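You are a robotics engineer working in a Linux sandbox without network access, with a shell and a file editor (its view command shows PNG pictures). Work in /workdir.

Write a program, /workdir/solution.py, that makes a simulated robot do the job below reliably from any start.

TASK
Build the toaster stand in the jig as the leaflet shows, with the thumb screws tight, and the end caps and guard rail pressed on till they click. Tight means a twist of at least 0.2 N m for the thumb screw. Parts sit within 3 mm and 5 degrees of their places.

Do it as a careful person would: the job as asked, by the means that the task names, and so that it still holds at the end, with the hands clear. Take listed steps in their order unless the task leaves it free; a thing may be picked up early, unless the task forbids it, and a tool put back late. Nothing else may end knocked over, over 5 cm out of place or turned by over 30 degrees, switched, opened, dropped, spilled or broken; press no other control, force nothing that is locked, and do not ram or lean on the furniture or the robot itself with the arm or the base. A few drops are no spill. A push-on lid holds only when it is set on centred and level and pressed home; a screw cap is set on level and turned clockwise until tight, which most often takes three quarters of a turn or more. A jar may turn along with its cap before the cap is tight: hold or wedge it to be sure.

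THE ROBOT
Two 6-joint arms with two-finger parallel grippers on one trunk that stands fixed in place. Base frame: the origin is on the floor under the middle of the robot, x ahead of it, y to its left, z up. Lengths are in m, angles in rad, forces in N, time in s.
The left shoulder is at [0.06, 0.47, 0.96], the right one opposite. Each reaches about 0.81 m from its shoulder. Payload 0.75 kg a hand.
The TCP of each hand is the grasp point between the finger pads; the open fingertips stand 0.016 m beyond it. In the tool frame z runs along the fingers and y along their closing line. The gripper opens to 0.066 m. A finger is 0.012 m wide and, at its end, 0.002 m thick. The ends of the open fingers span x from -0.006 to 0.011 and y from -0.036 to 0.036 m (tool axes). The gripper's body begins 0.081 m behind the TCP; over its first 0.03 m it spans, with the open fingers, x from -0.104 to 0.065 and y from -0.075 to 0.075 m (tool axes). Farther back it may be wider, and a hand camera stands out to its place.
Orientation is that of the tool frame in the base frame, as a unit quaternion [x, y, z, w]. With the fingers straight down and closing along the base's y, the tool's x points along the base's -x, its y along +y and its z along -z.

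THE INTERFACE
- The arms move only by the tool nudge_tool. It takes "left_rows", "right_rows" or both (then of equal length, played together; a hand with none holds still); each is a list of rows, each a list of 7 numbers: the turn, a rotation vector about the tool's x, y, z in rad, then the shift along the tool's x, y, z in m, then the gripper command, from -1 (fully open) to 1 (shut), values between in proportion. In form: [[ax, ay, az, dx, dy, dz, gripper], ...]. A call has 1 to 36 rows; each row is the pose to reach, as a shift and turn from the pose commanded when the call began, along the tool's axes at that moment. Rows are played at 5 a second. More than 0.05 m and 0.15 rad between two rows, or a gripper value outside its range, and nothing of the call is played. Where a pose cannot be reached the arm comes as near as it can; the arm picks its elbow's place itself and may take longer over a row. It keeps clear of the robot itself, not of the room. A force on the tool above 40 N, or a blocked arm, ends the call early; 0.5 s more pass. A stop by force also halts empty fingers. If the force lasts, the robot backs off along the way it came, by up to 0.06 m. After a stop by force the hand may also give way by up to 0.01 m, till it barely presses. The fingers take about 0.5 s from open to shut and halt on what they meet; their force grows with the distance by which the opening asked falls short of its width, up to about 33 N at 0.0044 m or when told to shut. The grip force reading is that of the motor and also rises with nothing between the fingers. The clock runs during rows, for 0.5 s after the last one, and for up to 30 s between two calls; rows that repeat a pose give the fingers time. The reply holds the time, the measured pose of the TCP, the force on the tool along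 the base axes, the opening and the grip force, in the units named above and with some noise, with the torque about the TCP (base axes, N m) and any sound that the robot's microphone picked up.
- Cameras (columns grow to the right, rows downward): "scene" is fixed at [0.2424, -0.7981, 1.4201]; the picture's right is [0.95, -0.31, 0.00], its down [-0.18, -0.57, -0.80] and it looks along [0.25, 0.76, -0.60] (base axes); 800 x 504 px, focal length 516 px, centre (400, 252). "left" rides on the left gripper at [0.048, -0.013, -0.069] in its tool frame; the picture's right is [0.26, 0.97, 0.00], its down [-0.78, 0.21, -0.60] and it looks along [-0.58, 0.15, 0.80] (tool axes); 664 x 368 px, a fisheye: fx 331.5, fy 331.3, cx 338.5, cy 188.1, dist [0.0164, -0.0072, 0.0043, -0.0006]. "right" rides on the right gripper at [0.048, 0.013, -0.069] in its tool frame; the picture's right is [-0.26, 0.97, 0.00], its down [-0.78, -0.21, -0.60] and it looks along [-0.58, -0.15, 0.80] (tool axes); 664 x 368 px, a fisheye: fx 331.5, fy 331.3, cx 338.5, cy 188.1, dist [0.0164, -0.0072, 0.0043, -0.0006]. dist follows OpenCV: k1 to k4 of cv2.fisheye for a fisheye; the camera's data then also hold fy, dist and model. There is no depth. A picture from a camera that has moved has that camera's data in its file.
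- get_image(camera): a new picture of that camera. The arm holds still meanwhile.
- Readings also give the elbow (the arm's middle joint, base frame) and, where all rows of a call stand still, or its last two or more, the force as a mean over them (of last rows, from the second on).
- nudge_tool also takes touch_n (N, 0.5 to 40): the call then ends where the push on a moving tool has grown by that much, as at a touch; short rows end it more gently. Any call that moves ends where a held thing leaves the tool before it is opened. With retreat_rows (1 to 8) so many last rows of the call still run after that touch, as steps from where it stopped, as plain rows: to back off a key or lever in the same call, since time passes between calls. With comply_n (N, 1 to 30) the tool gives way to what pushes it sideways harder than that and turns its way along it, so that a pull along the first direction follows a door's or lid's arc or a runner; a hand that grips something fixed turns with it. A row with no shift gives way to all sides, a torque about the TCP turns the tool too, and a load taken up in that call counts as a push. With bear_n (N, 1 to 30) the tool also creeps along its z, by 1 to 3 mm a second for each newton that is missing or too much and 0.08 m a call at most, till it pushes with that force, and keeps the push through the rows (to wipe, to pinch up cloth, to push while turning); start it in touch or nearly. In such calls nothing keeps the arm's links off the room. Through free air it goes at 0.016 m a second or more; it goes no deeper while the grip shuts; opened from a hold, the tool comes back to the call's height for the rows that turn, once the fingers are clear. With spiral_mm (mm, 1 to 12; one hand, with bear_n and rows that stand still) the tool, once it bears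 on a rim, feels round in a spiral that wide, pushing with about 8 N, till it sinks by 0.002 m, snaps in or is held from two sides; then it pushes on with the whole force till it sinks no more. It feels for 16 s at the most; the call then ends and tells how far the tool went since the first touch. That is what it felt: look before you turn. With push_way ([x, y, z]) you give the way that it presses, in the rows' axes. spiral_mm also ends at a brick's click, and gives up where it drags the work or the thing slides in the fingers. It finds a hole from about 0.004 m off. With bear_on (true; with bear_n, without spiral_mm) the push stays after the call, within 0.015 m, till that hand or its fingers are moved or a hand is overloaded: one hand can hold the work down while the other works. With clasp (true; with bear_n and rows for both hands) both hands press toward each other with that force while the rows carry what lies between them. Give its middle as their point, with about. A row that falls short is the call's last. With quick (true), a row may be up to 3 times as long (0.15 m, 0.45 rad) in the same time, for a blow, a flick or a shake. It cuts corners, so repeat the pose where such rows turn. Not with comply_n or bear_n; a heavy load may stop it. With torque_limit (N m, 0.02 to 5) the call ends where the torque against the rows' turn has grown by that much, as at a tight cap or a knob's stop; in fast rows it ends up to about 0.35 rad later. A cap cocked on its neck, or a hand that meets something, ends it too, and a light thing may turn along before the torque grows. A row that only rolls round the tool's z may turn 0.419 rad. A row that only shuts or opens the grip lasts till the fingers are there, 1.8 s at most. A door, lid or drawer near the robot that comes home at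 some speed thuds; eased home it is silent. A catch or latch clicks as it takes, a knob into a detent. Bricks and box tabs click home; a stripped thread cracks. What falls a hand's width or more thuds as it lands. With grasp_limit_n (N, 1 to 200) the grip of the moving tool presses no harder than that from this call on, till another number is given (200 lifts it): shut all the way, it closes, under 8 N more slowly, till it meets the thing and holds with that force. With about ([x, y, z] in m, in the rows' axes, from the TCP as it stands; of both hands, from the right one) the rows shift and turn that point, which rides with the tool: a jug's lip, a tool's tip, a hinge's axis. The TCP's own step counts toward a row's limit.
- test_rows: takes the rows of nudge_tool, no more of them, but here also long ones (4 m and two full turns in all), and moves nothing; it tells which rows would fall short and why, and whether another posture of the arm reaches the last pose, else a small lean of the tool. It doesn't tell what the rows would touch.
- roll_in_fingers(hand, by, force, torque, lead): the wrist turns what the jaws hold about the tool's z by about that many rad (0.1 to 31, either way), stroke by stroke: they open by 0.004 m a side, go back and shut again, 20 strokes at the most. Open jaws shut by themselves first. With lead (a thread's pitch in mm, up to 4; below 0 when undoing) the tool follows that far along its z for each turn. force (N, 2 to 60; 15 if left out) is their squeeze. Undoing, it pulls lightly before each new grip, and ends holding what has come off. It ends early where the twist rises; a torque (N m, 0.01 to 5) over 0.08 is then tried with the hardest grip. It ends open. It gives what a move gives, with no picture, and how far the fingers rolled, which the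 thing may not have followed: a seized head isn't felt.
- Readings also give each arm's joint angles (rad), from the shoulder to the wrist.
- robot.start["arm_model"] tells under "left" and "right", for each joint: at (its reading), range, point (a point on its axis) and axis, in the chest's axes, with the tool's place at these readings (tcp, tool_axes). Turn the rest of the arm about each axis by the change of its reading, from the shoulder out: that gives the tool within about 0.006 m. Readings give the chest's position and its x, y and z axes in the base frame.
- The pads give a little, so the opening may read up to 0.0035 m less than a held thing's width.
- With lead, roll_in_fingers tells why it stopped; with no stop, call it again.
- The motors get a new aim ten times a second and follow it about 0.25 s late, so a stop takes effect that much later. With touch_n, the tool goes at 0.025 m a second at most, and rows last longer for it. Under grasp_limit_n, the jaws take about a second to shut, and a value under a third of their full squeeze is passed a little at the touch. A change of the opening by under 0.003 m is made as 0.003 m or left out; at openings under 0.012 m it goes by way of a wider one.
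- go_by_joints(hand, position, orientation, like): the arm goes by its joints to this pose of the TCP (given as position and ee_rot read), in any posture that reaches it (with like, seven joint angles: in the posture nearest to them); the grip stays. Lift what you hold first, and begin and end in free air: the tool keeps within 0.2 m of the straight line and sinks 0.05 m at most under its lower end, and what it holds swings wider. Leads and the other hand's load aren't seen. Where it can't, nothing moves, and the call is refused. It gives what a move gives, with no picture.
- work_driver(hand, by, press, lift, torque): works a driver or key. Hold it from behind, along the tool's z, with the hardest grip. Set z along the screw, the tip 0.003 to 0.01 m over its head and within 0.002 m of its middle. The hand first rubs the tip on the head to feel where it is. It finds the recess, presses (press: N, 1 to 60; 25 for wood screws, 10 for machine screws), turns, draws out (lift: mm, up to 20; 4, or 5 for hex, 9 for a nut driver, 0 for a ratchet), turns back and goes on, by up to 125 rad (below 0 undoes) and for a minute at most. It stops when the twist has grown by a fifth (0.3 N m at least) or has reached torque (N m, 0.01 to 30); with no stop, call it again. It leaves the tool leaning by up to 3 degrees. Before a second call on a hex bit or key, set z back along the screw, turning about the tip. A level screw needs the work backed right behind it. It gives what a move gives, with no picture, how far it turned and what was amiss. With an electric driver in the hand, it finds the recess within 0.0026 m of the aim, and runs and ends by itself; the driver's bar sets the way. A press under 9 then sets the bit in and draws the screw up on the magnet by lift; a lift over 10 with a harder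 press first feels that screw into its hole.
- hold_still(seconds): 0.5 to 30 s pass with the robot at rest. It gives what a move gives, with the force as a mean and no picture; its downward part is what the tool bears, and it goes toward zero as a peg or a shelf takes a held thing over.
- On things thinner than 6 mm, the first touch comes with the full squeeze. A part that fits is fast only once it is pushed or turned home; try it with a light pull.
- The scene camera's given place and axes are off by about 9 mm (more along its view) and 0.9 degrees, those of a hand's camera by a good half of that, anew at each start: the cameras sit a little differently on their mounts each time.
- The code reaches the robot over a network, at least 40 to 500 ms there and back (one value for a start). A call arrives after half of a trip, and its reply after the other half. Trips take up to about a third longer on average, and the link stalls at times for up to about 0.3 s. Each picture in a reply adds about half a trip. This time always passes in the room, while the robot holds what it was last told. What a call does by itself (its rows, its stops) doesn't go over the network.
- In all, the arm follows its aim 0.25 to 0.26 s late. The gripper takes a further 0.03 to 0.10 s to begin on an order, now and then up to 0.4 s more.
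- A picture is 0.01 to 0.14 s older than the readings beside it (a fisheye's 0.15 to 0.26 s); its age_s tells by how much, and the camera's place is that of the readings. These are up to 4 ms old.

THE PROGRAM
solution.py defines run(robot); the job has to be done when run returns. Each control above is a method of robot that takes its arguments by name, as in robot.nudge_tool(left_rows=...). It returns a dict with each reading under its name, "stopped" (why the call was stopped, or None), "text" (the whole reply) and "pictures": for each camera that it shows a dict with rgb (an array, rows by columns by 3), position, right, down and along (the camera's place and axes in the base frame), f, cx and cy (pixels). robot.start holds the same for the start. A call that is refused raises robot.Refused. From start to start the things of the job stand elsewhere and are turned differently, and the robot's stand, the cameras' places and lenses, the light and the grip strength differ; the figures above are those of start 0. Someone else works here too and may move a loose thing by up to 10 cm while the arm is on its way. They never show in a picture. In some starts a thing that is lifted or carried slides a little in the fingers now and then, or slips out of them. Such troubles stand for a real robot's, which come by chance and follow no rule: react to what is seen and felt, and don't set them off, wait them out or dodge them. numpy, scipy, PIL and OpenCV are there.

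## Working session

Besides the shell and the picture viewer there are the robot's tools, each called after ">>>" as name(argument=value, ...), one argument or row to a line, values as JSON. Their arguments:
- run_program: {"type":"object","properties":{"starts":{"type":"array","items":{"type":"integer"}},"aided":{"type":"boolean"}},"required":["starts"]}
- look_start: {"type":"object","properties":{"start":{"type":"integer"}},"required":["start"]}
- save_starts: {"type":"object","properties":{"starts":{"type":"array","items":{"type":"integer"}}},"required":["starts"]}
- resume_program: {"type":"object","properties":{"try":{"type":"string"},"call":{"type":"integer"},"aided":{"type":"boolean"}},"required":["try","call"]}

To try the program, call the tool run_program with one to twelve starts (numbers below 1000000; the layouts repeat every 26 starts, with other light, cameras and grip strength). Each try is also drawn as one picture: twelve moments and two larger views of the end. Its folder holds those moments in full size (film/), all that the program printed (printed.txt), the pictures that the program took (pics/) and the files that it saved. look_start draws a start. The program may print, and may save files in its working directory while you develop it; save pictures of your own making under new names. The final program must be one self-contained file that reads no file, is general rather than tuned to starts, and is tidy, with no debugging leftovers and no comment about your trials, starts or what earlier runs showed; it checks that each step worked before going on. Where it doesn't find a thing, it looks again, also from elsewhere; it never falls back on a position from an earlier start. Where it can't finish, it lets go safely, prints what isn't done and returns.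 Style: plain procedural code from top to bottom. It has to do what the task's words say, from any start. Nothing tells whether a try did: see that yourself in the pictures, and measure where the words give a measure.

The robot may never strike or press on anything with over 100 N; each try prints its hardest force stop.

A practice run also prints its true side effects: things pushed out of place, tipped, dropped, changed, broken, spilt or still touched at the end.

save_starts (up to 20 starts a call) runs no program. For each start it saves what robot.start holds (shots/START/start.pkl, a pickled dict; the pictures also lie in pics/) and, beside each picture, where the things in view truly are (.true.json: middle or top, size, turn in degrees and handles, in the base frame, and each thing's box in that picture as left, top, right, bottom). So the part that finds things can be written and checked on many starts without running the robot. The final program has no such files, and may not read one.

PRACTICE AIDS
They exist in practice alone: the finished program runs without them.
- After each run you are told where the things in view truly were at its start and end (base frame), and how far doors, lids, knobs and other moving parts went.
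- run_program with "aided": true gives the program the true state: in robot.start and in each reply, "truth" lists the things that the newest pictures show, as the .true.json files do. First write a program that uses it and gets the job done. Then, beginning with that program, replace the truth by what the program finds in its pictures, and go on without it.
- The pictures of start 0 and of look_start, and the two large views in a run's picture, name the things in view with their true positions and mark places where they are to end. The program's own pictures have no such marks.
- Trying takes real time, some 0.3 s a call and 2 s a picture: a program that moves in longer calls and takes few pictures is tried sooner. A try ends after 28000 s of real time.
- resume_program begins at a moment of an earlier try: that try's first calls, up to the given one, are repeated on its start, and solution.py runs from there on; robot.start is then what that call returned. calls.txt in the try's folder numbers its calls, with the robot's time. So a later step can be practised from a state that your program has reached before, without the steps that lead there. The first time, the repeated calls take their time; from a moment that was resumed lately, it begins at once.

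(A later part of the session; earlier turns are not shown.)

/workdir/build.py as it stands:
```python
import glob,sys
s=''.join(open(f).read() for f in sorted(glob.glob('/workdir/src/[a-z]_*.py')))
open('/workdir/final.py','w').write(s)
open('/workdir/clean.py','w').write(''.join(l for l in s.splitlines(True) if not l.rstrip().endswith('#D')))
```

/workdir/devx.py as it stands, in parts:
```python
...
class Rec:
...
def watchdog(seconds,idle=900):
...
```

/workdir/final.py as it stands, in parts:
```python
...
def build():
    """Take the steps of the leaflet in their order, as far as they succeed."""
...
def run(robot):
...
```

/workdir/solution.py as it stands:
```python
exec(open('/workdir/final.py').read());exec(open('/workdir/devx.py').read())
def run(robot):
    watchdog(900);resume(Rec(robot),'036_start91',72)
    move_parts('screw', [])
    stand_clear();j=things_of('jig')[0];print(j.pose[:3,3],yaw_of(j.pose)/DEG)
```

```bash
cd /workdir; cat src/l_hands.py
```

```text
# ---------------------------------------------------------------- keeping track

PADS = np.array([0.003, 0, 0.008])


def landmarks():
    return [thing for thing in world.things if thing.kind not in SMALL and not in_hand(thing)]


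def look_at(camera, *things, but=None):
    """Take a picture and fit the large things and these to it; gives the view."""
    return look(camera, [*(other for other in landmarks() if not any(other is thing for thing in (*things, but))), *things])


def watch(arm, thing, points, before, close=False):
    """A picture of some points of a thing from a new side, in a list that is empty if the hand finds no way to one."""
    near, far = (0.1, 0.22) if close or thing.kind in SMALL else (0.2, 0.38)
    eyes = [view.pose[:3, 3] for view in before]
    if arm.held or not (go_to_see(arm, points, near, far, eyes, 10 * DEG) or go_to_see(arm, points, far, 2 * far, eyes, 10 * DEG)):
        return []
    return [look_at(arm.name, but=thing)]


def take_views(thing, views):
    for view in views:
        measure_things(view, [thing])
        trace("view", view.camera, view.fits[thing.name], snap(view))  #D
    take_reading(world.reading)


def doubt_between(thing, other, points):
    """How unsure the places of some of a thing's points are, sideways, as seen from another body."""
    T, rates = place(thing), rates_between(thing, other)
    sideways = [(step_at(T[:3, 3], point) @ rates)[3:5] for point in carry(T, points)]
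    return max(np.sqrt(np.linalg.eigvalsh(J @ world.spread @ J.T)[-1]) for J in sideways)


def unsettle_stand():
    for thing in landmarks():
        if thing.done or thing.kind == "jig":
            unsettle(thing, 0.1, 0.4)


def slip_of(thing, turn_deg, shift_mm):
    """The spread of a held thing that may have turned about the closing line and slid between the pads."""
    tool = place(thing.parent)
    M = step_at(carry(tool, PADS), place(thing)[:3, 3]) @ both(tool[:3, :3])
    pried = 2.5 if thing.kind in ("shelf", "rail") else 1
    return M @ size_of(turn_deg * np.array([0.4 * pried, 1, 0.4]), shift_mm * np.array([1, 0.3, 1])) @ M.T


def shifts_in_hand(arm, attempt):
    """Poses into which the held thing may have swung about the closing line; a rail also rolls about its wire."""
    thing, T, pads = arm.held, place(arm.held), carry(arm.pose, PADS)
    swings = (0, 20, -20, 45, -45, 75, -75) if thing.kind in SMALL else (0, 10, -10, 22, -22, 34, -34, 46, -46, 60, -60)
    rolls = (0, 8, -8, 17, -17, 27, -27, 38, -38) if thing.kind == "rail" else (0,)
    return [turned(turned(T, roll * DEG * T[:3, 0], pads), swing * DEG * arm.pose[:3, 1], pads)
            for swing in swings[:3 + 4 * attempt] for roll in rolls]


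def see_snapped(arm):
    """A brace held by its edges has snapped flat between the pads; its holes show which way it has rolled."""
    thing, views = arm.held, [look_at(arm.name)]
    T, pads = place(thing), carry(arm.pose, PADS)
    for end in carry(T, tips_of("brace")):
        views += watch(other_arm(arm), thing, end + np.outer((0, 0.015), Z), views, close=True)
    flat = turned(T, np.arctan2(T[:3, 2] @ arm.pose[:3, 1], T[:3, 1] @ arm.pose[:3, 1]) * T[:3, 0])
    starts = [turned(flat, swing * DEG * arm.pose[:3, 1], pads) for swing in (0, 8, -8, 18, -18)]
    flat = max((fit_near(thing, views, start, slip_of(thing, 6, 4)) for start in starts), key=lambda each: each.merit).pose
    options = [flat, turned(flat, np.pi / 2 * flat[:3, 0])]
    holes = [np.array([lay_on([view], BRACE_HOLES, T, size_of(0.1, 0.7), thing_hulls(thing))[2:] for view in views]) for T in options]
    trace("holes", holes[0].ravel(), holes[1].ravel())  #D
    thing.pose = inverse(arm.pose) @ options[int(np.argmax([(seen[:, 0] - 0.45) @ seen[:, 1] for seen in holes]))]
    arm.width, thing.lodged = 15 * MM, False
    loosen(thing, slip_of(thing, 1.5, 1.5))
    take_views(thing, views)
    raise Trouble("it has snapped round in the fingers")


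def see_held(arm, views=None):
    """Find how the held thing sits in the fingers; if it seems to have shifted, the other hand looks too."""
    if arm.held.kind == "brace" and arm.width > 0.02 and arm.opening < 0.0155:
        see_snapped(arm)
    thing, views = arm.held, views or [look_at(arm.name)]
    for attempt in range(4):
        T, slack, rolls = place(thing), 2.5 if thing.kind in SMALL else 1.5, thing.kind == "rail" and len(views) > 2
        best = near = fit_near(thing, views, T, slip_of(thing, slack, 1.5))
        if near.fit < (0.9 if rolls else 0.72) and near.count >= 12:
            fits = [fit_near(thing, views, start, slip_of(thing, 4 * slack, 4)) for start in shifts_in_hand(arm, attempt)]
            far = max(fits, key=lambda each: each.merit)
            best = far if far.fit > near.fit + (0.015 if rolls else 0.1) and far.merit > near.merit else near
            trace("held far", far.fit, far.count, step_between(T, far.pose) * np.repeat([1 / DEG, 1 / MM], 3))  #D
        trace("held", near.fit, near.count, in_hand_text(arm))  #D
        if rolls:
            sure = best.fit > 0.8 - 0.05 * attempt
        else:
            sure = near.fit > 0.58 or near.count < 12 if best is near else best.fit > np.clip(near.fit + 0.2, 0.5, 0.62) and len(views) > 1
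        if sure:
            if best is not near or rolls:
                thing.pose = inverse(arm.pose) @ best.pose
            loosen(thing, slack_of(thing, best.pose, 1.2) if rolls else slip_of(thing, slack, 1.5))
            return take_views(thing, views)
        for view in views[-1:]: snap(view)  #D
        if attempt < 3:
            points = ends_of("rail", T)[attempt % 2] if thing.kind == "rail" else carry(arm.pose, PADS)
            views = views + watch(other_arm(arm), thing, points, views, close=thing.kind == "rail")
    if thing.kind in SMALL:
        set_aside(arm)
    raise Trouble("it has shifted in the fingers")


# ---------------------------------------------------------------- taking and leaving

def go_to(arm, T):
    """Travel to a pose; if the other arm is in the way, it makes room."""
    q, other = readings_for(arm, T), other_arm(arm)
    if leeway(q) < -0.08:
        raise Trouble("it is out of reach")
    if not other.held and gap_between(arm, q) < FAR:
        park(other)
    wide = ((0.036, 800), (0.029, 2000)) if load_of(arm) > HEAVY else ()
    if not travel(arm, q, (*wide, (0.025, 400), (0.019, 1200), (0.013, 1200))):
        if not other.held:
            park(other)
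        if not travel(arm, q, ((0.013, 1200), (0.008, 2400))):
            raise Trouble("there is no way there")


def approach(arm, target, back, tolerance):
    """Bring the pads to a pose, or to some way before it, along the fingers."""
    return bring(arm, backed(target, back), [PADS], target[:3, 2], tolerance, 3)


def close_on(thing, grip):
    """Go for a thing and shut the fingers on it."""
    arm, opening = grip.arm, grip.width + 2 * grip.margin
    arm.grip = grip_for(opening)
    go_to(arm, backed(place(thing) @ grip.tool, BACK_OFF))
    if in_hand(thing):
        loosen(thing, slip_of(thing, 1.5, 1.5))
    else:
        unsettle(thing, 1.5 if thing.kind in SMALL else 0.4, 1.5)
    for back, tolerance in ((0.02, 1.5 * MM), (0, 1.2 * MM)):
        view = look_at(arm.name, thing)
        trace("before", thing.name, view.fits[thing.name], snap(view))  #D
        if belies(view, thing):
            trouble = "it is not where it was"
            break
        if not approach(arm, place(thing) @ grip.tool, back, tolerance):
            trouble = "the fingers have met something"
            break
    else:
        set_grip(arm, 1.0)
        arm.width, arm.grip_cost, trouble = grip.width, grip.cost, "the fingers have missed it"
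        trace("shut", arm.opening / MM, "of", grip.width / MM)  #D
        if max(grip.width - 4.5 * MM, 0.3 * grip.width) < arm.opening < grip.width + 1.6 * MM:
            return
        set_grip(arm, grip_for(max(opening, arm.opening + 0.006)))
    glide(arm, backed(place(thing) @ grip.tool, BACK_OFF))
    if not in_hand(thing) and thing.kind != "jig":
        forget(thing)
    raise Trouble(trouble)


def note_held(arm, thing, grip):
    """The fingers have drawn the thing between them."""
    attach(thing, arm)
    arm.held, arm.borne, wanted = thing, 1.0, inverse(grip.tool)
    loosen(thing, slip_of(thing, 1.5, 1))
    step = step_at(thing.pose[:3, 3], PADS) @ step_between(thing.pose, wanted)
    rates = np.zeros((3, len(world.spread)))
    rates[:, thing.slot] = step_at(thing.pose[:3, 3], PADS)[[0, 2, 4]]
    world.spread[thing.slot, thing.slot] += np.diag([step[0], 0, step[2], 0, step[4], 0]) ** 2
    learn(rates, step[[0, 2, 4]], np.diag([1.5 * DEG, 1.5 * DEG, 0.5 * MM]) ** 2)
    thing.G0 = (arm, thing.pose.copy())  #D


def let_go(arm, opening, parent=None, spread=None):
    """Open the fingers and back off along them."""
    thing = arm.held
    if thing:
        attach(thing, parent)
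        loosen(thing, size_of(1.5, 1.5) if spread is None else spread, middle_of(thing.form, place(thing)))
    arm.held = None
    set_grip(arm, grip_for(opening))
    glide(arm, backed(arm.pose, BACK_OFF))


def wiggle(arm, start, target, radius, twist=0.0):
    """Go from one pose to another in a widening and narrowing spiral."""
    step, shares = step_between(start, target), np.linspace(0, 1, 24)
    sizes, angles = np.sin((0.25 + 0.75 * shares) * np.pi), 23 * shares * np.pi / 4
    poses = [moved(start, share * step + size * np.array([0, 0, twist * np.sin(0.6 * a), radius * np.cos(a), radius * np.sin(a), 0]))
             for share, size, a in zip(shares, sizes, angles)]
    follow(arm, readings_for(arm, poses), free=False)


def way_out(thing):
    """The first shift that lifts a thing most freely from among the others."""
    arm, placed = in_hand(thing), obstacles([thing])
    ways = [Z, unit(0.1 * Z - arm.pose[:3, 2])] + [unit((np.cos(a), np.sin(a), rise)) for rise in (2, 0.8) for a in np.arange(8) * np.pi / 4]
    balls = np.vstack([placed_balls(place(thing), thing.form.balls), placed_balls(arm.pose, hand_balls(arm, arm.opening))])
    before = room_gap(balls[:, None], placed)
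    steps = np.linspace(0.15, 1, 7) * PICK_LIFTS[thing.kind]
    rubbing = [np.maximum(np.minimum(before, 2 * MM) - room_gap((balls + np.append(way, 0) * steps[:, None, None])[:, :, None], placed),
                          0).max(1).sum() + 0.01 * (1 - way[2]) for way in ways]
    return ways[int(np.argmin(rubbing))] * PICK_LIFTS[thing.kind]


def comes_along(arm, tray, height):
    """Whether a tray has risen with the part that is being drawn out of it."""
    unsettle(tray, 0.4, 1.5)
    views, T = [look_at(arm.name)], place(tray)
    M = step_at(middle_of(arm.held.form, place(arm.held)), T[:3, 3])
    lying = fit_near(tray, views, T, slack_of(tray, T, 1))
    risen = lying if lying.fit > 0.72 else fit_near(tray, views, raised(T, 0.8 * height), M @ size_of(250 * height, 300 * height) @ M.T)
    trace("tray", lying.fit, lying.count, risen.fit, snap(views[0]))  #D
    return risen.fit > max(lying.fit + 0.1, 0.6)


def draw_out(arm, bearer):
    """Lift the held part out of its hole; if it binds there, set it back and shake it loose."""
    thing, start, tray = arm.held, arm.pose, bearer if "tray" in bearer.kind else None
    for radius in np.array([2.5 * (thing.kind == "rail" or not tray), 2.5, 3.5, 4.5]) * MM:
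        last = start
        for height in (0.011, 0.024):
            if radius:
                wiggle(arm, last, raised(start, height), radius, 1.5 * DEG)
            else:
                glide(arm, raised(start, height), speed=0.2)
            last = raised(start, height)
            if tray and comes_along(arm, tray, height):
                break
        else:
            return glide(arm, raised(start, PICK_LIFTS[thing.kind]), speed=0.25)
        glide(arm, start, speed=0.15, free=False)
    let_go(arm, arm.width + 2 * MARGINS[-1], tray)
    raise Trouble("it sticks in its tray")


def draw_forth(shelf, grip):
    """Draw the shelf along its tray to where the fingers can come straight down on its pocket."""
    arm, tray = grip.arm, shelf.parent
    close_on(shelf, grip)
    start = shelf.home = place(shelf)
    note_held(arm, shelf, grip)
    arm.borne, hold = 0.4, inverse(shelf.pose)
    glide(arm, raised(start, 0.004) @ hold, raised(drawn_forth(start), 0.004) @ hold, speed=0.15, free=False)
    arm.borne = 0.0
    glide(arm, drawn_forth(start) @ hold, speed=0.15, free=False)
    let_go(arm, grip.width + 2 * grip.margin)
    set_place(shelf, drawn_forth(start), size_of((0.2, 0.2, 3), (4, 4, 0.4)))
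    if tray:
        unsettle(tray, 0.5, 2)
    if not shows(look_at(arm.name), shelf):
        forget(shelf)
        raise Trouble("it has not come along")


def rake(thing, plan):
    """Press the tips of the shut fingers lightly on a thing and drag it along."""
    arm, shift = plan.first.arm, plan.to.pose[:3, 3] - place(thing)[:3, 3]
    arm.grip, thing.raked = 1.0, thing.raked + 1
    go_to(arm, backed(place(thing) @ plan.first.tool, BACK_OFF))
    unsettle(thing, 1.5, 1.5)
    if not belies(look_at(arm.name, thing), thing):
        T = place(thing) @ plan.first.tool
        approach(arm, raised(T, 0.003), 0, 1.5 * MM)
        glide(arm, raised(T, -0.004), shifted(raised(T, -0.004), shift), shifted(raised(T, 0.004), shift), speed=0.15, free=False)
        glide(arm, backed(arm.pose, BACK_OFF))
        set_place(thing, shifted(place(thing), shift), size_of((1, 1, 10), (4, 4, 0.5)), thing.parent)
    arm.grip = -1.0
    forget(thing)


def slide_jig(socket, target):
    """Draw the jig along the table till one of its front sockets is at a place, in short steps and watching it."""
    jig, lead, stops = things_of("jig")[0], 0.0, 0
    plan = drawing_plan(jig, [jig.pose], grips_of("jig").tools[:, 1, 3] * socket[1] > 0)
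    if not plan:
        raise Trouble("the jig's socket is out of reach")
    arm = plan.first.arm
    close_on(jig, plan.first)
    hold = inverse(jig.pose) @ arm.pose
    for _ in range(14):
        rest, before = (target - carry(jig.pose, socket)) * (1, 1, 0), arm.pose[:3, 3]
        trace("slide", rest / MM, lead / MM, yaw_of(jig.pose) / DEG)  #D
        if norm(rest) < 3.5 * MM or arm.opening < 0.02 or stops > 1:
            break
        length = min(norm(rest), 0.01) + lead
        stops += not glide(arm, shifted(jig.pose @ hold, length * unit(rest)), speed=0.15, free=False)
        went = (arm.pose[:3, 3] - before) * (1, 1, 0)
        lead, jig.pose = np.clip(length - went @ unit(rest) - 2 * MM, 0, 0.035), shifted(jig.pose, went)
        for thing in landmarks():
            if thing.parent is None:
                unsettle(thing, *((0.3 + 120 * norm(went), 1 + 300 * norm(went)) if thing is jig else (0.3, 1.5)))
        unsettle_stand()
        for camera in ("scene", arm.name):
            look_at(camera)
    glide(arm, jig.pose @ hold, free=False)
    let_go(arm, plan.first.width + 2 * plan.first.margin)
    unsettle(jig, 0.3, 1)
    look_at(arm.name)


def tip_up(arm):
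    """Raise the shelf by its pocket till it all but hangs from the fingers, then lift it."""
    tools = tipping(place(arm.held)) @ inverse(arm.held.pose)
    arm.borne = 0.5
    follow(arm, paced(arm, [arm.q, *readings_for(arm, raised(tools[1:-1], -MM))], 0.4), free=False)
    arm.borne = 1.0
    glide(arm, tools[-1], speed=0.25)


def pick_up(thing, grip):
    arm, bearer = grip.arm, thing.parent
    close_on(thing, grip)
    thing.home, loose = place(thing), lies_loose(thing)
    note_held(arm, thing, grip)
    if thing.kind == "shelf":
        tip_up(arm)
    elif loose:
        glide(arm, shifted(arm.pose, way_out(thing)), speed=0.25)
    elif bearer and (thing.lodged or thing.kind in ("rail", "screw", "hook")):
        draw_out(arm, bearer)
    else:
        glide(arm, raised(arm.pose, PICK_LIFTS[thing.kind]), speed=0.25)
    trace("lifted", arm.opening / MM)  #D
    for other in world.things:
        if not other.done and other is not thing and norm(middle_of(other.form, place(other)) - thing.home[:3, 3]) < 0.2:
            unsettle(other, 0.3, 1.2 if other is bearer else 0.5)
    see_held(arm)


def carry_to(arm, T):
    go_to(arm, T @ inverse(arm.held.pose))


def pass_over(thing, plan):
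    """Pass a thing from one hand to the other in the air."""
    giver, taker = plan.first.arm, plan.last.arm
    carry_to(giver, plan.to.pose)
    views = [look_at(giver.name)]
    if thing.kind == "shelf":
        views += watch(taker, thing, carry(place(thing), [plan.last.tool[:3, 3], thing.form.centre]), [])
    see_held(giver, views)
    grip = Record(**{**vars(plan.last), "margin": MARGINS[thing.kind in SMALL]})
    close_on(thing, grip)
    giver.held = None
    set_grip(giver, grip_for(giver.width + 2 * grip.margin))
    note_held(taker, thing, grip)
    glide(giver, backed(giver.pose, BACK_OFF))
    park(giver)
    see_held(taker)


def put_down(arm, T, margin):
    """Leave the held thing at rest in a pose."""
    thing = arm.held
    carry_to(arm, raised(T, 0.03))
    see_held(arm)
    bring(arm, raised(T, 0.008) @ inverse(thing.pose), thing.pose[None, :3, 3], -Z, 2 * MM, 2)
    glide(arm, raised(T, -0.001) @ inverse(thing.pose), free=False)
    let_go(arm, arm.width + 2 * margin, spread=size_of(6, 3))
    thing.lodged, thing.moves = False, thing.moves + 1
    view = look_at(arm.name, thing)
    trace("put down", view.fits[thing.name], snap(view))  #D
    if not shows(view, thing):
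        forget(thing)
        raise Trouble("it has rolled away")
    note_bearers()


def set_aside(arm):
    """Be rid of the held thing: a small one is let go just over a free floor, another goes back to where it was."""
    thing, spots = arm.held, np.array(floor_spots())
    if thing.kind in SMALL and len(spots):
        turns = Rotation.random(2500, rng=RANDOM).as_matrix()
        poses, above, beside = laid_at(thing, spots[RANDOM.integers(len(spots), size=len(turns))], turns)
        costs = 60 * (turns @ thing.form.centre)[:, 2] - 60 * (turns @ thing.form.corners.T)[:, 2].min(1)
        costs += 6 * ramp(above, 0.012, 0.004) + 9 * (beside < MM)
        tools = raised(poses, 0.002) @ inverse(thing.pose)
        for _ in range(8):
            tight = room_gap(hand_at(arm, tools, np.full(len(tools), arm.opening + 0.016)), obstacles([thing])) < 2.5 * MM
            tools[tight, 2, 3] += 0.002
            costs += 0.6 * tight
        costs += 9 * tight + reach_cost(arm, 0, tools, raised(tools, 0.03), backed(tools, BACK_OFF))
        go_to(arm, raised(tools[costs.argmin()], 0.03))
        glide(arm, tools[costs.argmin()], speed=0.2, free=False)
    else:
        way = tipping(thing.home)[::-1] if thing.kind == "shelf" else [raised(thing.home, PICK_LIFTS[thing.kind]), thing.home]
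        carry_to(arm, way[0])
        glide(arm, *(T @ inverse(thing.pose) for T in way[1:]), speed=0.2, free=False)
    let_go(arm, arm.opening + 0.016)
    forget(thing)


# ---------------------------------------------------------------- fitting a part into its seat

def gauge(arm, seat):
    """Look, also with the other hand, until it is sure enough how the held part stands to its seat."""
    thing, other, tips = arm.held, other_arm(arm), tips_of(seat.kind)
    points = np.vstack([carry(place(thing), tips), carry(raised(goal_of(seat), DEPTHS[thing.kind]), tips)])
    views = [look_at(arm.name)]
    views += watch(other, thing, points, views)
    if seat.kind == "rail" or seat.kind == "brace" and arm.width > 0.02:
        for end in ends_of(seat.kind, raised(goal_of(seat), DEPTHS[seat.kind])) * 2:
            views += watch(other, thing, end, views, close=True)
    see_held(arm, views)
    for _ in range(2):
        trace("doubt", doubt_between(thing, seat.base, tips) / MM)  #D
        if doubt_between(thing, seat.base, tips) > (0.8 if thing.kind in SMALL else 0.6) * MM:
            more = watch(other, thing, points, views)
            take_views(thing, more)
            views += more


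def height_over(thing, goal):
    tips = tips_of(thing.kind)
    return carry(inverse(goal) @ place(thing), tips)[:, 2].mean() - tips[:, 2].mean()


def sink(arm, seat, turns):
    """Lower the held part into its seat; False if it stays on top."""
    thing, depth, opening = arm.held, DEPTHS[seat.kind], arm.opening
    goal = goal_of(seat, turns)
    tips = carry(thing.pose, tips_of(thing.kind))

    def tool_at(height):
        return raised(goal, height) @ inverse(thing.pose)

    bring(arm, tool_at(depth + 0.004), tips, -Z, 0.9 * MM, 5)
    height, lowest = depth + 0.004, seat.rest - 3 * MM
    while height > lowest:
        lower = max(height - (0.01 if height > depth else 0.008), lowest)
        glide(arm, tool_at(lower), start=tool_at(height), speed=0.15, free=False)
        height = lower
        trace("sink", height / MM, "is", height_over(thing, goal) / MM, off_target(arm, tool_at(height), tips, -Z)[0] / MM, arm.opening / MM)  #D
        for radius in (2.5 * MM, 4.5 * MM, None):
            if arm.opening < opening - 3.5 * MM:
                return False
            if height_over(thing, goal) < max(height, seat.rest) + 3.5 * MM:
                break
            if radius is None:
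                return False
            wiggle(arm, tool_at(height), tool_at(height), radius, 0.3 * radius / max(np.ptp(tips, axis=0).max() / 2, 0.02))
            trace("wiggled", height_over(thing, goal) / MM)  #D
    return True


def misfit(seat, T):
    """How far a part at this pose is from its seat, where 1 is the most that may be."""
    steps = np.array([step_between(goal_of(seat, k), T) for k in range(TURNS.get(seat.kind, 1))])
    if not seat.fast:
        steps[:, 5] -= np.clip(steps[:, 5], 0, seat.rest)
    if seat.kind == "screw":
        steps[:, 2] = 0
    leaning = np.linalg.norm(steps[:, :3], axis=1) / ((12 if seat.kind in SMALL else 4.5) * DEG)
    return np.maximum(leaning, np.linalg.norm(steps[:, 3:], axis=1) / (2.8 * MM)).min()


def whereabouts(thing, seat, turns, views):
    """Where the pictures show a part: in its seat, unless another pose fits them clearly better."""
    goal, depth = raised(goal_of(seat, turns), seat.rest * (not seat.fast)), DEPTHS[seat.kind]
    best = fit_near(thing, views, goal, slack_of(thing, goal, 0.8))
    best.astray = False
    if best.fit < 0.88:
        starts = [place(thing), raised(goal, depth / 3), raised(goal, 0.8 * depth)]
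        if seat.kind == "rail":
            for side, tip in itertools.product(SIDES, carry(goal, tips_of("rail"))):
                starts += [turned(goal, side * 3 * DEG * Z, tip), turned(goal, side * 10 * DEG * goal[:3, 0], tip + 0.061 * Z)]
        stray = max((fit_near(thing, views, T, slack_of(thing, T, 4)) for T in starts), key=lambda each: each.merit)
        stray.astray = misfit(seat, stray.pose) > 1
        trace("where", best.fit, best.count, "stray", stray.fit, stray.count, step_between(goal, stray.pose) * np.repeat([1 / DEG, 1 / MM], 3))  #D
        if stray.fit > max(best.fit + 0.06, 0.6) and stray.merit > best.merit:
            best = stray
    best.seated = best.fit > 0.58 and not best.astray
    return best


def has_gone_astray(arm, seat, turns):
    """Whether the held part is seen beside its seat; the other hand looks at a brace's far end and at both of the rail's."""
    thing, views = arm.held, [look_at(name) for name in HANDS]
    ends = sorted(ends_of(seat.kind, goal_of(seat)), key=lambda end: -norm(end[0] - arm.pose[:3, 3]))
    for end in ends[:{"brace": 1, "rail": 2}.get(seat.kind, 0)]:
        views += watch(other_arm(arm), thing, end, [], close=True)
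        snap(views[-1])  #D
    found = whereabouts(thing, seat, turns, views)
    return found.astray or found.fit < 0.5 and found.count > 100


def lift_off(arm, seat, turns):
    """Raise the held part till it is clear of its seat."""
    glide(arm, raised(arm.pose, DEPTHS[seat.kind] + 0.012 - height_over(arm.held, goal_of(seat, turns))), free=False)


def set_in(arm, seat, turns):
    """Bring the held part over its seat and lower it in."""
    thing, clicks, planned = arm.held, world.clicks, arm.held.pose
    carry_to(arm, raised(goal_of(seat, turns), DEPTHS[seat.kind] + 0.012))
    mark_point("hover")  #D
    for _ in range(3):
        gauge(arm, seat)
        if norm(step_between(planned, thing.pose)[:3]) > (15 if thing.kind in SMALL else 8) * DEG:
            raise Trouble("it has turned in the fingers")
        sunk = sink(arm, seat, turns)
        unsettle_stand()
        if world.clicks > clicks or sunk and not has_gone_astray(arm, seat, turns):
            return
        lift_off(arm, seat, turns)
    raise Trouble("it does not go in")


def seen_in(arm, thing, seat, turns):
    """Look whether a part that has been let go is in its seat, and from other sides if that is in doubt.

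    A hook's head looks much alike from all sides, so its wire has to be seen as well.
    """
    hook, views = seat.kind == "hook", [look_at(name, but=thing) for name in HANDS]
    points = carry(goal_of(seat), HOOK_POINTS if hook else np.vstack([tips_of(seat.kind), thing.form.centre]))
    if hook:
        views = watch(arm, thing, points, views) or views
    for watcher in (arm, other_arm(arm), None):
        found = whereabouts(thing, seat, turns, views)
        if found.seated and found.fit > 0.74 * hook or not watcher:
            break
        views += watch(watcher, thing, points, views)
    trace("seen", seat.name, found.fit, found.count, found.seated)  #D
    if found.fit > 0.58 + 0.06 * hook:
        set_place(thing, found.pose, slack_of(thing, found.pose, 1), seat.base)
        take_views(thing, views)
        return found.seated
    for view in views: snap(view)  #D
    forget(thing)
    return False
```

```bash
cd /workdir; cat > mkfull.sh <<'E'
#!/bin/sh
# self-contained dev build (logs + checkpoints) as solution.py
cd /workdir; python build.py; cat final.py devx.py > solution.py
printf '\njob=run\ndef run(robot):\n    watchdog(12000);job(Rec(robot))\n' >> solution.py
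E
chmod +x mkfull.sh; ./mkfull.sh; python -c "import solution"; cp -r src src_bak9
```

```text
(no output)
```

>>> run_program(
  starts=[116,120,121,122,123,124,127,129,137,112,106,114],
)

```text
start 116: the program ran to its end; ended at 2399 s after 1160 calls; force stops 1, the hardest at 40 N; side effects: none; picture: runs/038_start116/film.png
truly, at the start (base frame, m): assembly jig middle [0.653, -0.19, 0.764], turned -90.0 degrees; side frame middle [0.568, -0.56, 0.851], turned 90.0 degrees; side frame middle [0.568, -0.625, 0.851], turned 90.0 degrees; cross brace middle [0.568, -0.418, 0.764], turned 0.0 degrees; cross brace middle [0.568, -0.462, 0.764], turned 0.0 degrees; cross brace middle [0.568, -0.506, 0.764], turned 0.0 degrees; steel shelf middle [0.563, 0.112, 0.77], turned -1.0 degrees; utensil hook middle [0.519, -0.103, 0.768], turned -104.0 degrees; utensil hook middle [0.468, -0.14, 0.784], turned -90.0 degrees; utensil hook middle [0.445, -0.212, 0.754], turned 35.0 degrees; utensil hook middle [0.462, -0.355, 0.754], turned 119.0 degrees; utensil hook middle [0.52, -0.203, 0.768], turned -5.0 degrees; guard rail middle [0.564, 0.255, 0.781], turned -1.0 degrees; thumb screw middle [0.456, -0.053, 0.758], turned -43.0 degrees; end cap middle [0.411, -0.222, 0.758], turned -90.0 degrees; thumb screw middle [0.411, -0.083, 0.77], turned -90.0 degrees
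truly, at the end (base frame, m): assembly jig middle [0.628, -0.206, 0.764], turned -93.0 degrees; side frame middle [0.621, -0.336, 0.854], turned 87.0 degrees; side frame middle [0.634, -0.076, 0.854], turned -93.0 degrees; cross brace middle [0.568, -0.203, 0.809], turned 87.0 degrees; cross brace middle [0.628, -0.206, 0.809], turned 87.0 degrees; cross brace middle [0.688, -0.209, 0.809], turned 87.0 degrees; steel shelf middle [0.621, -0.206, 0.931], turned -93.0 degrees; utensil hook middle [0.43, -0.275, 0.777], turned 82.0 degrees; utensil hook middle [0.467, -0.14, 0.784], turned -91.0 degrees; utensil hook middle [0.443, -0.212, 0.754], turned 34.0 degrees; utensil hook middle [0.458, -0.355, 0.754], turned 118.0 degrees; utensil hook middle [0.447, -0.098, 0.777], turned 31.0 degrees; guard rail middle [0.564, 0.255, 0.781], turned -1.0 degrees; thumb screw middle [0.59, -0.064, 0.933], turned -147.0 degrees; end cap middle [0.408, -0.221, 0.758], turned -91.0 degrees; thumb screw middle [0.68, -0.069, 0.933], turned -54.0 degrees
Not done: back left end cap, front right end cap, front left end cap, rail step, hook step

start 120: the program ran to its end; ended at 4606 s after 1934 calls; force stops 0; side effects: none; picture: runs/038_start120/film.png
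truly, at the start (base frame, m): assembly jig middle [0.603, -0.24, 0.764], turned -90.0 degrees; side frame middle [0.518, -0.61, 0.851], turned 90.0 degrees; side frame middle [0.518, -0.675, 0.851], turned 90.0 degrees; cross brace middle [0.443, -0.477, 0.764], turned 1.0 degrees; cross brace middle [0.518, -0.512, 0.764], turned 0.0 degrees; cross brace middle [0.518, -0.556, 0.764], turned 0.0 degrees; steel shelf middle [0.523, 0.072, 0.77], turned 0.0 degrees; utensil hook middle [0.333, -0.129, 0.752], turned 11.0 degrees; utensil hook middle [0.401, -0.353, 0.754], turned 63.0 degrees; utensil hook middle [0.457, -0.244, 0.768], turned 0.0 degrees; utensil hook middle [0.447, -0.428, 0.745], turned 169.0 degrees; utensil hook middle [0.406, -0.284, 0.754], turned 11.0 degrees; guard rail middle [0.523, 0.215, 0.781], turned 0.0 degrees; thumb screw middle [0.361, -0.087, 0.77], turned -90.0 degrees; end cap middle [0.361, -0.272, 0.758], turned -90.0 degrees; thumb screw middle [0.404, -0.081, 0.758], turned -130.0 degrees
truly, at the end (base frame, m): assembly jig middle [0.603, -0.24, 0.764], turned -90.0 degrees; side frame middle [0.604, -0.109, 0.854], turned -90.0 degrees; side frame middle [0.603, -0.37, 0.854], turned 90.0 degrees; cross brace middle [0.544, -0.24, 0.809], turned 90.0 degrees; cross brace middle [0.603, -0.24, 0.809], turned 90.0 degrees; cross brace middle [0.664, -0.24, 0.809], turned 90.0 degrees; steel shelf middle [0.597, -0.24, 0.931], turned -90.0 degrees; utensil hook middle [0.491, -0.289, 0.925], turned -90.0 degrees; utensil hook middle [0.492, -0.14, 0.925], turned -90.0 degrees; utensil hook middle [0.491, -0.34, 0.926], turned -90.0 degrees; utensil hook middle [0.491, -0.239, 0.926], turned -90.0 degrees; utensil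 hook middle [0.492, -0.189, 0.926], turned -90.0 degrees; guard rail middle [0.682, -0.241, 0.958], turned -90.0 degrees; thumb screw middle [0.648, -0.38, 0.933], turned -92.0 degrees; end cap middle [0.5, -0.379, 0.956], turned 180.0 degrees; thumb screw middle [0.558, -0.38, 0.933], turned -91.0 degrees
back right thumb screw: it is not in its seat
back right thumb screw: it is not where it was
back right thumb screw: it has turned in the fingers
back right thumb screw: it does not go in
front right thumb screw: it is not in its seat
front right thumb screw: it is not where it was
front right thumb screw: it is not where it was
guard rail: it has turned in the fingers
hook: the fingers have missed it
hook 4: it cannot be set in as it is held
hook 4: it cannot be set in as it is held
hook 4: it cannot be set in as it is held
hook 4: it cannot be set in as it is held
hook 4: it cannot be set in as it is held
hook 4: it cannot be set in as it is held
The toaster stand is built.

start 121: the program ran to its end; ended at 807 s after 371 calls; force stops 1, the hardest at 40 N; side effects: ts shelf is still touched; picture: runs/038_start121/film.png
truly, at the start (base frame, m): assembly jig middle [0.603, -0.19, 0.764], turned -90.0 degrees; side frame middle [0.518, -0.56, 0.851], turned 90.0 degrees; side frame middle [0.518, -0.625, 0.851], turned 90.0 degrees; cross brace middle [0.518, -0.418, 0.764], turned 0.0 degrees; cross brace middle [0.518, -0.462, 0.764], turned 0.0 degrees; cross brace middle [0.518, -0.506, 0.764], turned 0.0 degrees; steel shelf middle [0.523, 0.122, 0.77], turned 0.0 degrees; utensil hook middle [0.372, -0.021, 0.76], turned -116.0 degrees; utensil hook middle [0.519, -0.367, 0.768], turned -88.0 degrees; utensil hook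 middle [0.421, -0.333, 0.754], turned -83.0 degrees; utensil hook middle [0.418, -0.24, 0.784], turned -91.0 degrees; utensil hook middle [0.419, -0.267, 0.765], turned -22.0 degrees; guard rail middle [0.523, 0.265, 0.781], turned 0.0 degrees; thumb screw middle [0.436, -0.001, 0.754], turned 107.0 degrees; end cap middle [0.361, -0.222, 0.758], turned -90.0 degrees; thumb screw middle [0.361, -0.083, 0.77], turned -90.0 degrees
truly, at the end (base frame, m): assembly jig middle [0.603, -0.19, 0.764], turned -90.0 degrees; side frame middle [0.603, -0.06, 0.854], turned -90.0 degrees; side frame middle [0.603, -0.319, 0.854], turned 90.0 degrees; cross brace middle [0.664, -0.189, 0.809], turned -90.0 degrees; cross brace middle [0.604, -0.189, 0.809], turned 90.0 degrees; cross brace middle [0.544, -0.189, 0.809], turned 90.0 degrees; steel shelf middle [0.606, -0.202, 0.978], turned -94.0 degrees; utensil hook middle [0.372, -0.021, 0.76], turned -116.0 degrees; utensil hook middle [0.384, -0.215, 0.777], turned 74.0 degrees; utensil hook middle [0.421, -0.333, 0.754], turned -83.0 degrees; utensil hook middle [0.418, -0.24, 0.784], turned -91.0 degrees; utensil hook middle [0.419, -0.267, 0.765], turned -22.0 degrees; guard rail middle [0.523, 0.265, 0.781], turned 0.0 degrees; thumb screw middle [0.401, -0.074, 0.758], turned -55.0 degrees; end cap middle [0.361, -0.222, 0.758], turned -90.0 degrees; thumb screw middle [0.361, -0.083, 0.77], turned -90.0 degrees
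shelf: it has turned in the fingers
shelf: it has turned in the fingers
shelf: it is out of reach
shelf: it is out of reach
shelf: it is out of reach
shelf: it is out of reach
shelf: it is out of reach
shelf: it is out of reach
shelf: it is out of reach
shelf: it is out of reach
shelf: it is out of reach
shelf: it is out of reach
shelf: it is out of reach
shelf: it is out of reach
shelf: it is out of reach
shelf: it is out of reach
shelf: it is out of reach
shelf: it is out of reach
shelf: it is out of reach
shelf: it is out of reach
shelf: it is out of reach
shelf: it is out of reach
shelf: it is out of reach
shelf: it is out of reach
shelf: it is out of reach
shelf: it is out of reach
shelf: it is out of reach
shelf: it is out of reach
shelf: it is out of reach
shelf: it is out of reach
shelf: it is out of reach
shelf: it is out of reach
shelf: it is out of reach
shelf: it is out of reach
shelf: it is out of reach
shelf: it is out of reach
shelf: it is out of reach
shelf: it is out of reach
shelf: it is out of reach
shelf: it is out of reach
shelf: it is out of reach
shelf: it is out of reach
right hand: it is out of reach
Not done: shelf, screw step, cap step, rail step, hook step

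start 122: the program did not end by itself; ended at 2409 s after 969 calls; force stops 3, the hardest at 40 N; side effects: ts guard is still touched; picture: runs/038_start122/film.png
truly, at the start (base frame, m): assembly jig middle [0.553, -0.04, 0.764], turned -90.0 degrees; side frame middle [0.468, -0.41, 0.851], turned 90.0 degrees; side frame middle [0.468, -0.475, 0.851], turned 90.0 degrees; cross brace middle [0.446, -0.275, 0.764], turned 2.0 degrees; cross brace middle [0.468, -0.312, 0.764], turned 0.0 degrees; cross brace middle [0.5, -0.366, 0.764], turned -178.0 degrees; steel shelf middle [0.487, 0.265, 0.77], turned -3.0 degrees; utensil hook middle [0.33, 0.142, 0.762], turned -162.0 degrees; utensil hook middle [0.351, 0.049, 0.754], turned 7.0 degrees; utensil hook middle [0.353, -0.087, 0.754], turned 48.0 degrees; utensil hook middle [0.347, -0.176, 0.754], turned 82.0 degrees; utensil hook middle [0.369, -0.041, 0.784], turned -174.0 degrees; guard rail middle [0.496, 0.408, 0.781], turned -3.0 degrees; thumb screw middle [0.296, 0.126, 0.757], turned 134.0 degrees; end cap middle [0.305, -0.069, 0.758], turned -93.0 degrees; thumb screw middle [0.313, 0.07, 0.77], turned -93.0 degrees
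truly, at the end (base frame, m): assembly jig middle [0.553, -0.04, 0.764], turned -90.0 degrees; side frame middle [0.553, 0.09, 0.854], turned -90.0 degrees; side frame middle [0.553, -0.17, 0.854], turned 90.0 degrees; cross brace middle [0.554, -0.04, 0.809], turned -90.0 degrees; cross brace middle [0.494, -0.039, 0.809], turned -90.0 degrees; cross brace middle [0.613, -0.04, 0.809], turned -90.0 degrees; steel shelf middle [0.547, -0.04, 0.931], turned -90.0 degrees; utensil hook middle [0.351, 0.049, 0.754], turned 7.0 degrees; utensil hook middle [0.356, -0.091, 0.754], turned 49.0 degrees; utensil hook middle [0.347, -0.176, 0.754], turned 82.0 degrees; utensil hook middle [0.334, -0.027, 0.754], turned 69.0 degrees; guard rail middle [0.629, -0.037, 1.002], turned -88.0 degrees; thumb screw middle [0.508, -0.179, 0.933], turned -43.0 degrees; end cap middle [0.656, 0.1, 0.956], turned 0.0 degrees; thumb screw middle [0.598, -0.179, 0.933], turned -152.0 degrees; end cap middle [0.451, 0.1, 0.956], turned -90.0 degrees
WATCHDOG 4453.217126607895
Current thread 0x00007ffaa85af6c0 (most recent call first):
  File "solution.py", line 3521 in w

Thread 0x00007ffabff63780 (most recent call first):
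  File "solution.py", line 472 in blurred
  File "solution.py", line 511 in edge_maps
  File "solution.py", line 459 in fetch
  File "solution.py", line 541 in look_up
  File "solution.py", line 608 in map_score
  File "solution.py", line 636 in search
  File "solution.py", line 971 in lay_on
  File "solution.py", line 1096 in fit_near
  File "solution.py", line 2493 in see_held
  File "solution.py", line 2813 in gauge
  File "solution.py", line 2907 in set_in
  File "solution.py", line 3227 in mount
  File "solution.py", line 3282 in take_leg
  File "solution.py", line 3304 in move_parts
  File "solution.py", line 3385 in build
  File "solution.py", line 3430 in run
  File "solution.py", line 3607 in run
  File "<frozen runpy>", line 88 in _run_code
  File "<frozen runpy>", line 203 in _run_module_as_main

start 123: the program ran to its end; ended at 1389 s after 549 calls; force stops 0; side effects: none; picture: runs/038_start123/film.png
truly, at the start (base frame, m): assembly jig middle [0.653, -0.14, 0.764], turned -90.0 degrees; side frame middle [0.565, -0.501, 0.851], turned 90.0 degrees; side frame middle [0.565, -0.566, 0.851], turned 90.0 degrees; cross brace middle [0.567, -0.359, 0.764], turned 0.0 degrees; cross brace middle [0.566, -0.403, 0.764], turned 0.0 degrees; cross brace middle [0.566, -0.447, 0.764], turned 0.0 degrees; steel shelf middle [0.573, 0.172, 0.77], turned 0.0 degrees; utensil hook middle [0.47, -0.03, 0.784], turned -90.0 degrees; utensil hook middle [0.469, -0.08, 0.784], turned -90.0 degrees; utensil hook middle [0.469, -0.13, 0.784], turned -90.0 degrees; utensil hook middle [0.446, -0.171, 0.754], turned 9.0 degrees; utensil hook middle [0.473, -0.31, 0.749], turned 73.0 degrees; guard rail middle [0.573, 0.315, 0.781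], turned 0.0 degrees; thumb screw middle [0.413, 0.024, 0.77], turned -90.0 degrees; end cap middle [0.411, -0.161, 0.758], turned -90.0 degrees; thumb screw middle [0.488, 0.008, 0.758], turned 12.0 degrees
truly, at the end (base frame, m): assembly jig middle [0.653, -0.14, 0.764], turned -90.0 degrees; side frame middle [0.653, -0.27, 0.854], turned 90.0 degrees; side frame middle [0.653, -0.01, 0.854], turned -90.0 degrees; cross brace middle [0.593, -0.139, 0.809], turned 90.0 degrees; cross brace middle [0.713, -0.14, 0.809], turned 90.0 degrees; cross brace middle [0.653, -0.139, 0.809], turned 90.0 degrees; steel shelf middle [0.647, -0.14, 0.931], turned -90.0 degrees; utensil hook middle [0.47, -0.03, 0.784], turned -90.0 degrees; utensil hook middle [0.469, -0.08, 0.784], turned -90.0 degrees; utensil hook middle [0.469, -0.13, 0.784], turned -90.0 degrees; utensil hook middle [0.446, -0.171, 0.754], turned 9.0 degrees; utensil hook middle [0.435, -0.274, 0.754], turned 167.0 degrees; guard rail middle [0.573, 0.315, 0.781], turned 0.0 degrees; thumb screw middle [0.413, 0.024, 0.77], turned -90.0 degrees; end cap middle [0.411, -0.161, 0.758], turned -90.0 degrees; thumb screw middle [0.488, 0.008, 0.758], turned 11.0 degrees
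Not done: back left thumb screw, front right thumb screw, front left thumb screw, cap step, rail step, hook step

start 124: the program did not end by itself; ended at 2522 s after 1075 calls; force stops 0; side effects: ts guard is still touched; picture: runs/038_start124/film.png
truly, at the start (base frame, m): assembly jig middle [0.603, -0.19, 0.764], turned -90.0 degrees; side frame middle [0.518, -0.56, 0.851], turned 90.0 degrees; side frame middle [0.518, -0.625, 0.851], turned 90.0 degrees; cross brace middle [0.53, -0.43, 0.764], turned 179.0 degrees; cross brace middle [0.518, -0.462, 0.764], turned 0.0 degrees; cross brace middle [0.518, -0.506, 0.764], turned 0.0 degrees; steel shelf middle [0.523, 0.122, 0.77], turned 0.0 degrees; utensil hook middle [0.443, -0.04, 0.754], turned -148.0 degrees; utensil hook middle [0.396, -0.124, 0.754], turned 11.0 degrees; utensil hook middle [0.418, -0.19, 0.784], turned -90.0 degrees; utensil hook middle [0.448, -0.377, 0.745], turned 173.0 degrees; utensil hook middle [0.406, -0.309, 0.754], turned 14.0 degrees; guard rail middle [0.523, 0.265, 0.781], turned 0.0 degrees; thumb screw middle [0.361, -0.037, 0.77], turned -90.0 degrees; end cap middle [0.361, -0.222, 0.758], turned -90.0 degrees; thumb screw middle [0.361, -0.083, 0.77], turned -90.0 degrees
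truly, at the end (base frame, m): assembly jig middle [0.603, -0.189, 0.764], turned -90.0 degrees; side frame middle [0.602, -0.059, 0.854], turned -90.0 degrees; side frame middle [0.603, -0.32, 0.854], turned 90.0 degrees; cross brace middle [0.603, -0.19, 0.809], turned -90.0 degrees; cross brace middle [0.543, -0.19, 0.809], turned 90.0 degrees; cross brace middle [0.663, -0.189, 0.809], turned 90.0 degrees; steel shelf middle [0.596, -0.19, 0.931], turned -90.0 degrees; utensil hook middle [0.443, -0.039, 0.754], turned -148.0 degrees; utensil hook middle [0.397, -0.124, 0.754], turned 12.0 degrees; utensil hook middle [0.42, -0.189, 0.784], turned -89.0 degrees; utensil hook middle [0.366, -0.26, 0.777], turned 118.0 degrees; utensil hook middle [0.408, -0.309, 0.754], turned 14.0 degrees; guard rail middle [0.678, -0.191, 0.994], turned 90.0 degrees; thumb screw middle [0.647, -0.049, 0.933], turned -172.0 degrees; end cap middle [0.705, -0.049, 0.956], turned -177.0 degrees; thumb screw middle [0.558, -0.329, 0.933], turned -167.0 degrees
WATCHDOG 4401.323937416077
Current thread 0x00007fa87bad76c0 (most recent call first):
  File "solution.py", line 3521 in w

Thread 0x00007fa892d05780 (most recent call first):
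  File "solution.py", line 472 in blurred
  File "solution.py", line 519 in <genexpr>
  File "solution.py", line 468 in packed
  File "solution.py", line 519 in tone_maps
  File "solution.py", line 459 in fetch
  File "solution.py", line 541 in look_up
  File "solution.py", line 611 in <genexpr>
  File "solution.py", line 611 in map_score
  File "solution.py", line 636 in search
  File "solution.py", line 971 in lay_on
  File "solution.py", line 1096 in fit_near
  File "solution.py", line 2493 in see_held
  File "solution.py", line 2813 in gauge
  File "solution.py", line 2907 in set_in
  File "solution.py", line 3227 in mount
  File "solution.py", line 3282 in take_leg
  File "solution.py", line 3304 in move_parts
  File "solution.py", line 3385 in build
  File "solution.py", line 3430 in run
  File "solution.py", line 3607 in run
  File "<frozen runpy>", line 88 in _run_code
  File "<frozen runpy>", line 203 in _run_module_as_main

start 127: the program did not end by itself; ended at 2510 s after 1096 calls; force stops 1, the hardest at 40 N; side effects: ts guard is still touched; picture: runs/038_start127/film.png
truly, at the start (base frame, m): assembly jig middle [0.553, -0.04, 0.764], turned -90.0 degrees; side frame middle [0.471, -0.41, 0.851], turned 90.0 degrees; side frame middle [0.471, -0.475, 0.851], turned 90.0 degrees; cross brace middle [0.47, -0.268, 0.764], turned 0.0 degrees; cross brace middle [0.47, -0.312, 0.764], turned 0.0 degrees; cross brace middle [0.47, -0.356, 0.764], turned 0.0 degrees; steel shelf middle [0.473, 0.272, 0.77], turned 0.0 degrees; utensil hook middle [0.359, 0.128, 0.754], turned -27.0 degrees; utensil hook middle [0.417, -0.095, 0.768], turned -8.0 degrees; utensil hook middle [0.406, 0.111, 0.768], turned 160.0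 degrees; utensil hook middle [0.369, -0.143, 0.754], turned -117.0 degrees; utensil hook middle [0.358, -0.017, 0.754], turned 172.0 degrees; guard rail middle [0.473, 0.415, 0.781], turned 0.0 degrees; thumb screw middle [0.282, 0.111, 0.755], turned -136.0 degrees; end cap middle [0.357, -0.052, 0.758], turned 115.0 degrees; thumb screw middle [0.341, 0.073, 0.758], turned 136.0 degrees
truly, at the end (base frame, m): assembly jig middle [0.553, -0.04, 0.764], turned -90.0 degrees; side frame middle [0.553, 0.09, 0.854], turned -90.0 degrees; side frame middle [0.554, -0.17, 0.854], turned 90.0 degrees; cross brace middle [0.553, -0.039, 0.809], turned -90.0 degrees; cross brace middle [0.613, -0.039, 0.809], turned -90.0 degrees; cross brace middle [0.494, -0.04, 0.809], turned -90.0 degrees; steel shelf middle [0.547, -0.04, 0.931], turned -90.0 degrees; utensil hook middle [0.359, 0.128, 0.754], turned -27.0 degrees; utensil hook middle [0.322, -0.069, 0.777], turned -140.0 degrees; utensil hook middle [0.348, 0.105, 0.777], turned 37.0 degrees; utensil hook middle [0.369, -0.143, 0.754], turned -117.0 degrees; utensil hook middle [0.358, -0.014, 0.754], turned 173.0 degrees; guard rail middle [0.625, -0.041, 1.004], turned -86.0 degrees; thumb screw middle [0.508, 0.1, 0.933], turned 120.0 degrees; end cap middle [0.451, 0.099, 0.956], turned 0.0 degrees; thumb screw middle [0.509, -0.18, 0.933], turned -130.0 degrees
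WATCHDOG 4629.219455480576
Current thread 0x00007ff2cb9af6c0 (most recent call first):
  File "solution.py", line 3521 in w

Thread 0x00007ff2e334e780 (most recent call first):
  File "solution.py", line 472 in blurred
  File "solution.py", line 534 in tone_maps
  File "solution.py", line 459 in fetch
  File "solution.py", line 519 in tone_maps
  File "solution.py", line 459 in fetch
  File "solution.py", line 541 in look_up
  File "solution.py", line 611 in <genexpr>
  File "solution.py", line 611 in map_score
  File "solution.py", line 636 in search
  File "solution.py", line 971 in lay_on
  File "solution.py", line 1096 in fit_near
  File "solution.py", line 2493 in see_held
  File "solution.py", line 2813 in gauge
  File "solution.py", line 2907 in set_in
  File "solution.py", line 3227 in mount
  File "solution.py", line 3282 in take_leg
  File "solution.py", line 3304 in move_parts
  File "solution.py", line 3385 in build
  File "solution.py", line 3430 in run
  File "solution.py", line 3607 in run
  File "<frozen runpy>", line 88 in _run_code
  File "<frozen runpy>", line 203 in _run_module_as_main

start 129: the program ran to its end; ended at 4540 s after 2058 calls; force stops 0; side effects: none; picture: runs/038_start129/film.png
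truly, at the start (base frame, m): assembly jig middle [0.553, -0.04, 0.764], turned -90.0 degrees; side frame middle [0.441, -0.408, 0.851], turned 87.0 degrees; side frame middle [0.437, -0.473, 0.851], turned 87.0 degrees; cross brace middle [0.449, -0.266, 0.764], turned -3.0 degrees; cross brace middle [0.447, -0.31, 0.764], turned -3.0 degrees; cross brace middle [0.444, -0.354, 0.764], turned -3.0 degrees; steel shelf middle [0.473, 0.272, 0.77], turned 0.0 degrees; utensil hook middle [0.373, 0.117, 0.754], turned -101.0 degrees; utensil hook middle [0.368, 0.01, 0.784], turned -90.0 degrees; utensil hook middle [0.368, -0.04, 0.784], turned -90.0 degrees; utensil hook middle [0.368, -0.09, 0.784], turned -90.0 degrees; utensil hook middle [0.368, -0.14, 0.784], turned -90.0 degrees; guard rail middle [0.473, 0.415, 0.781], turned 0.0 degrees; thumb screw middle [0.311, 0.113, 0.77], turned -90.0 degrees; end cap middle [0.311, -0.072, 0.758], turned -90.0 degrees; thumb screw middle [0.311, 0.067, 0.77], turned -90.0 degrees
truly, at the end (base frame, m): assembly jig middle [0.553, -0.04, 0.764], turned -90.0 degrees; side frame middle [0.553, 0.09, 0.854], turned -90.0 degrees; side frame middle [0.553, -0.17, 0.854], turned 90.0 degrees; cross brace middle [0.553, -0.039, 0.809], turned -90.0 degrees; cross brace middle [0.614, -0.039, 0.809], turned -90.0 degrees; cross brace middle [0.493, -0.04, 0.809], turned 90.0 degrees; steel shelf middle [0.547, -0.04, 0.931], turned -90.0 degrees; utensil hook middle [0.372, 0.118, 0.754], turned -100.0 degrees; utensil hook middle [0.369, 0.011, 0.784], turned -89.0 degrees; utensil hook middle [0.37, -0.039, 0.784], turned -89.0 degrees; utensil hook middle [0.371, -0.089, 0.784], turned -89.0 degrees; utensil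 hook middle [0.372, -0.139, 0.784], turned -89.0 degrees; guard rail middle [0.473, 0.415, 0.781], turned 0.0 degrees; thumb screw middle [0.598, 0.1, 0.933], turned -40.0 degrees; end cap middle [0.655, 0.1, 0.956], turned -90.0 degrees; thumb screw middle [0.598, -0.179, 0.933], turned -147.0 degrees
back right end cap: it is not where it was
front left end cap: it does not go in
front left end cap: it does not go in
front left end cap: it does not go in
front left end cap: it does not go in
front left end cap: it does not go in
front left end cap: it does not go in
front left end cap: it does not go in
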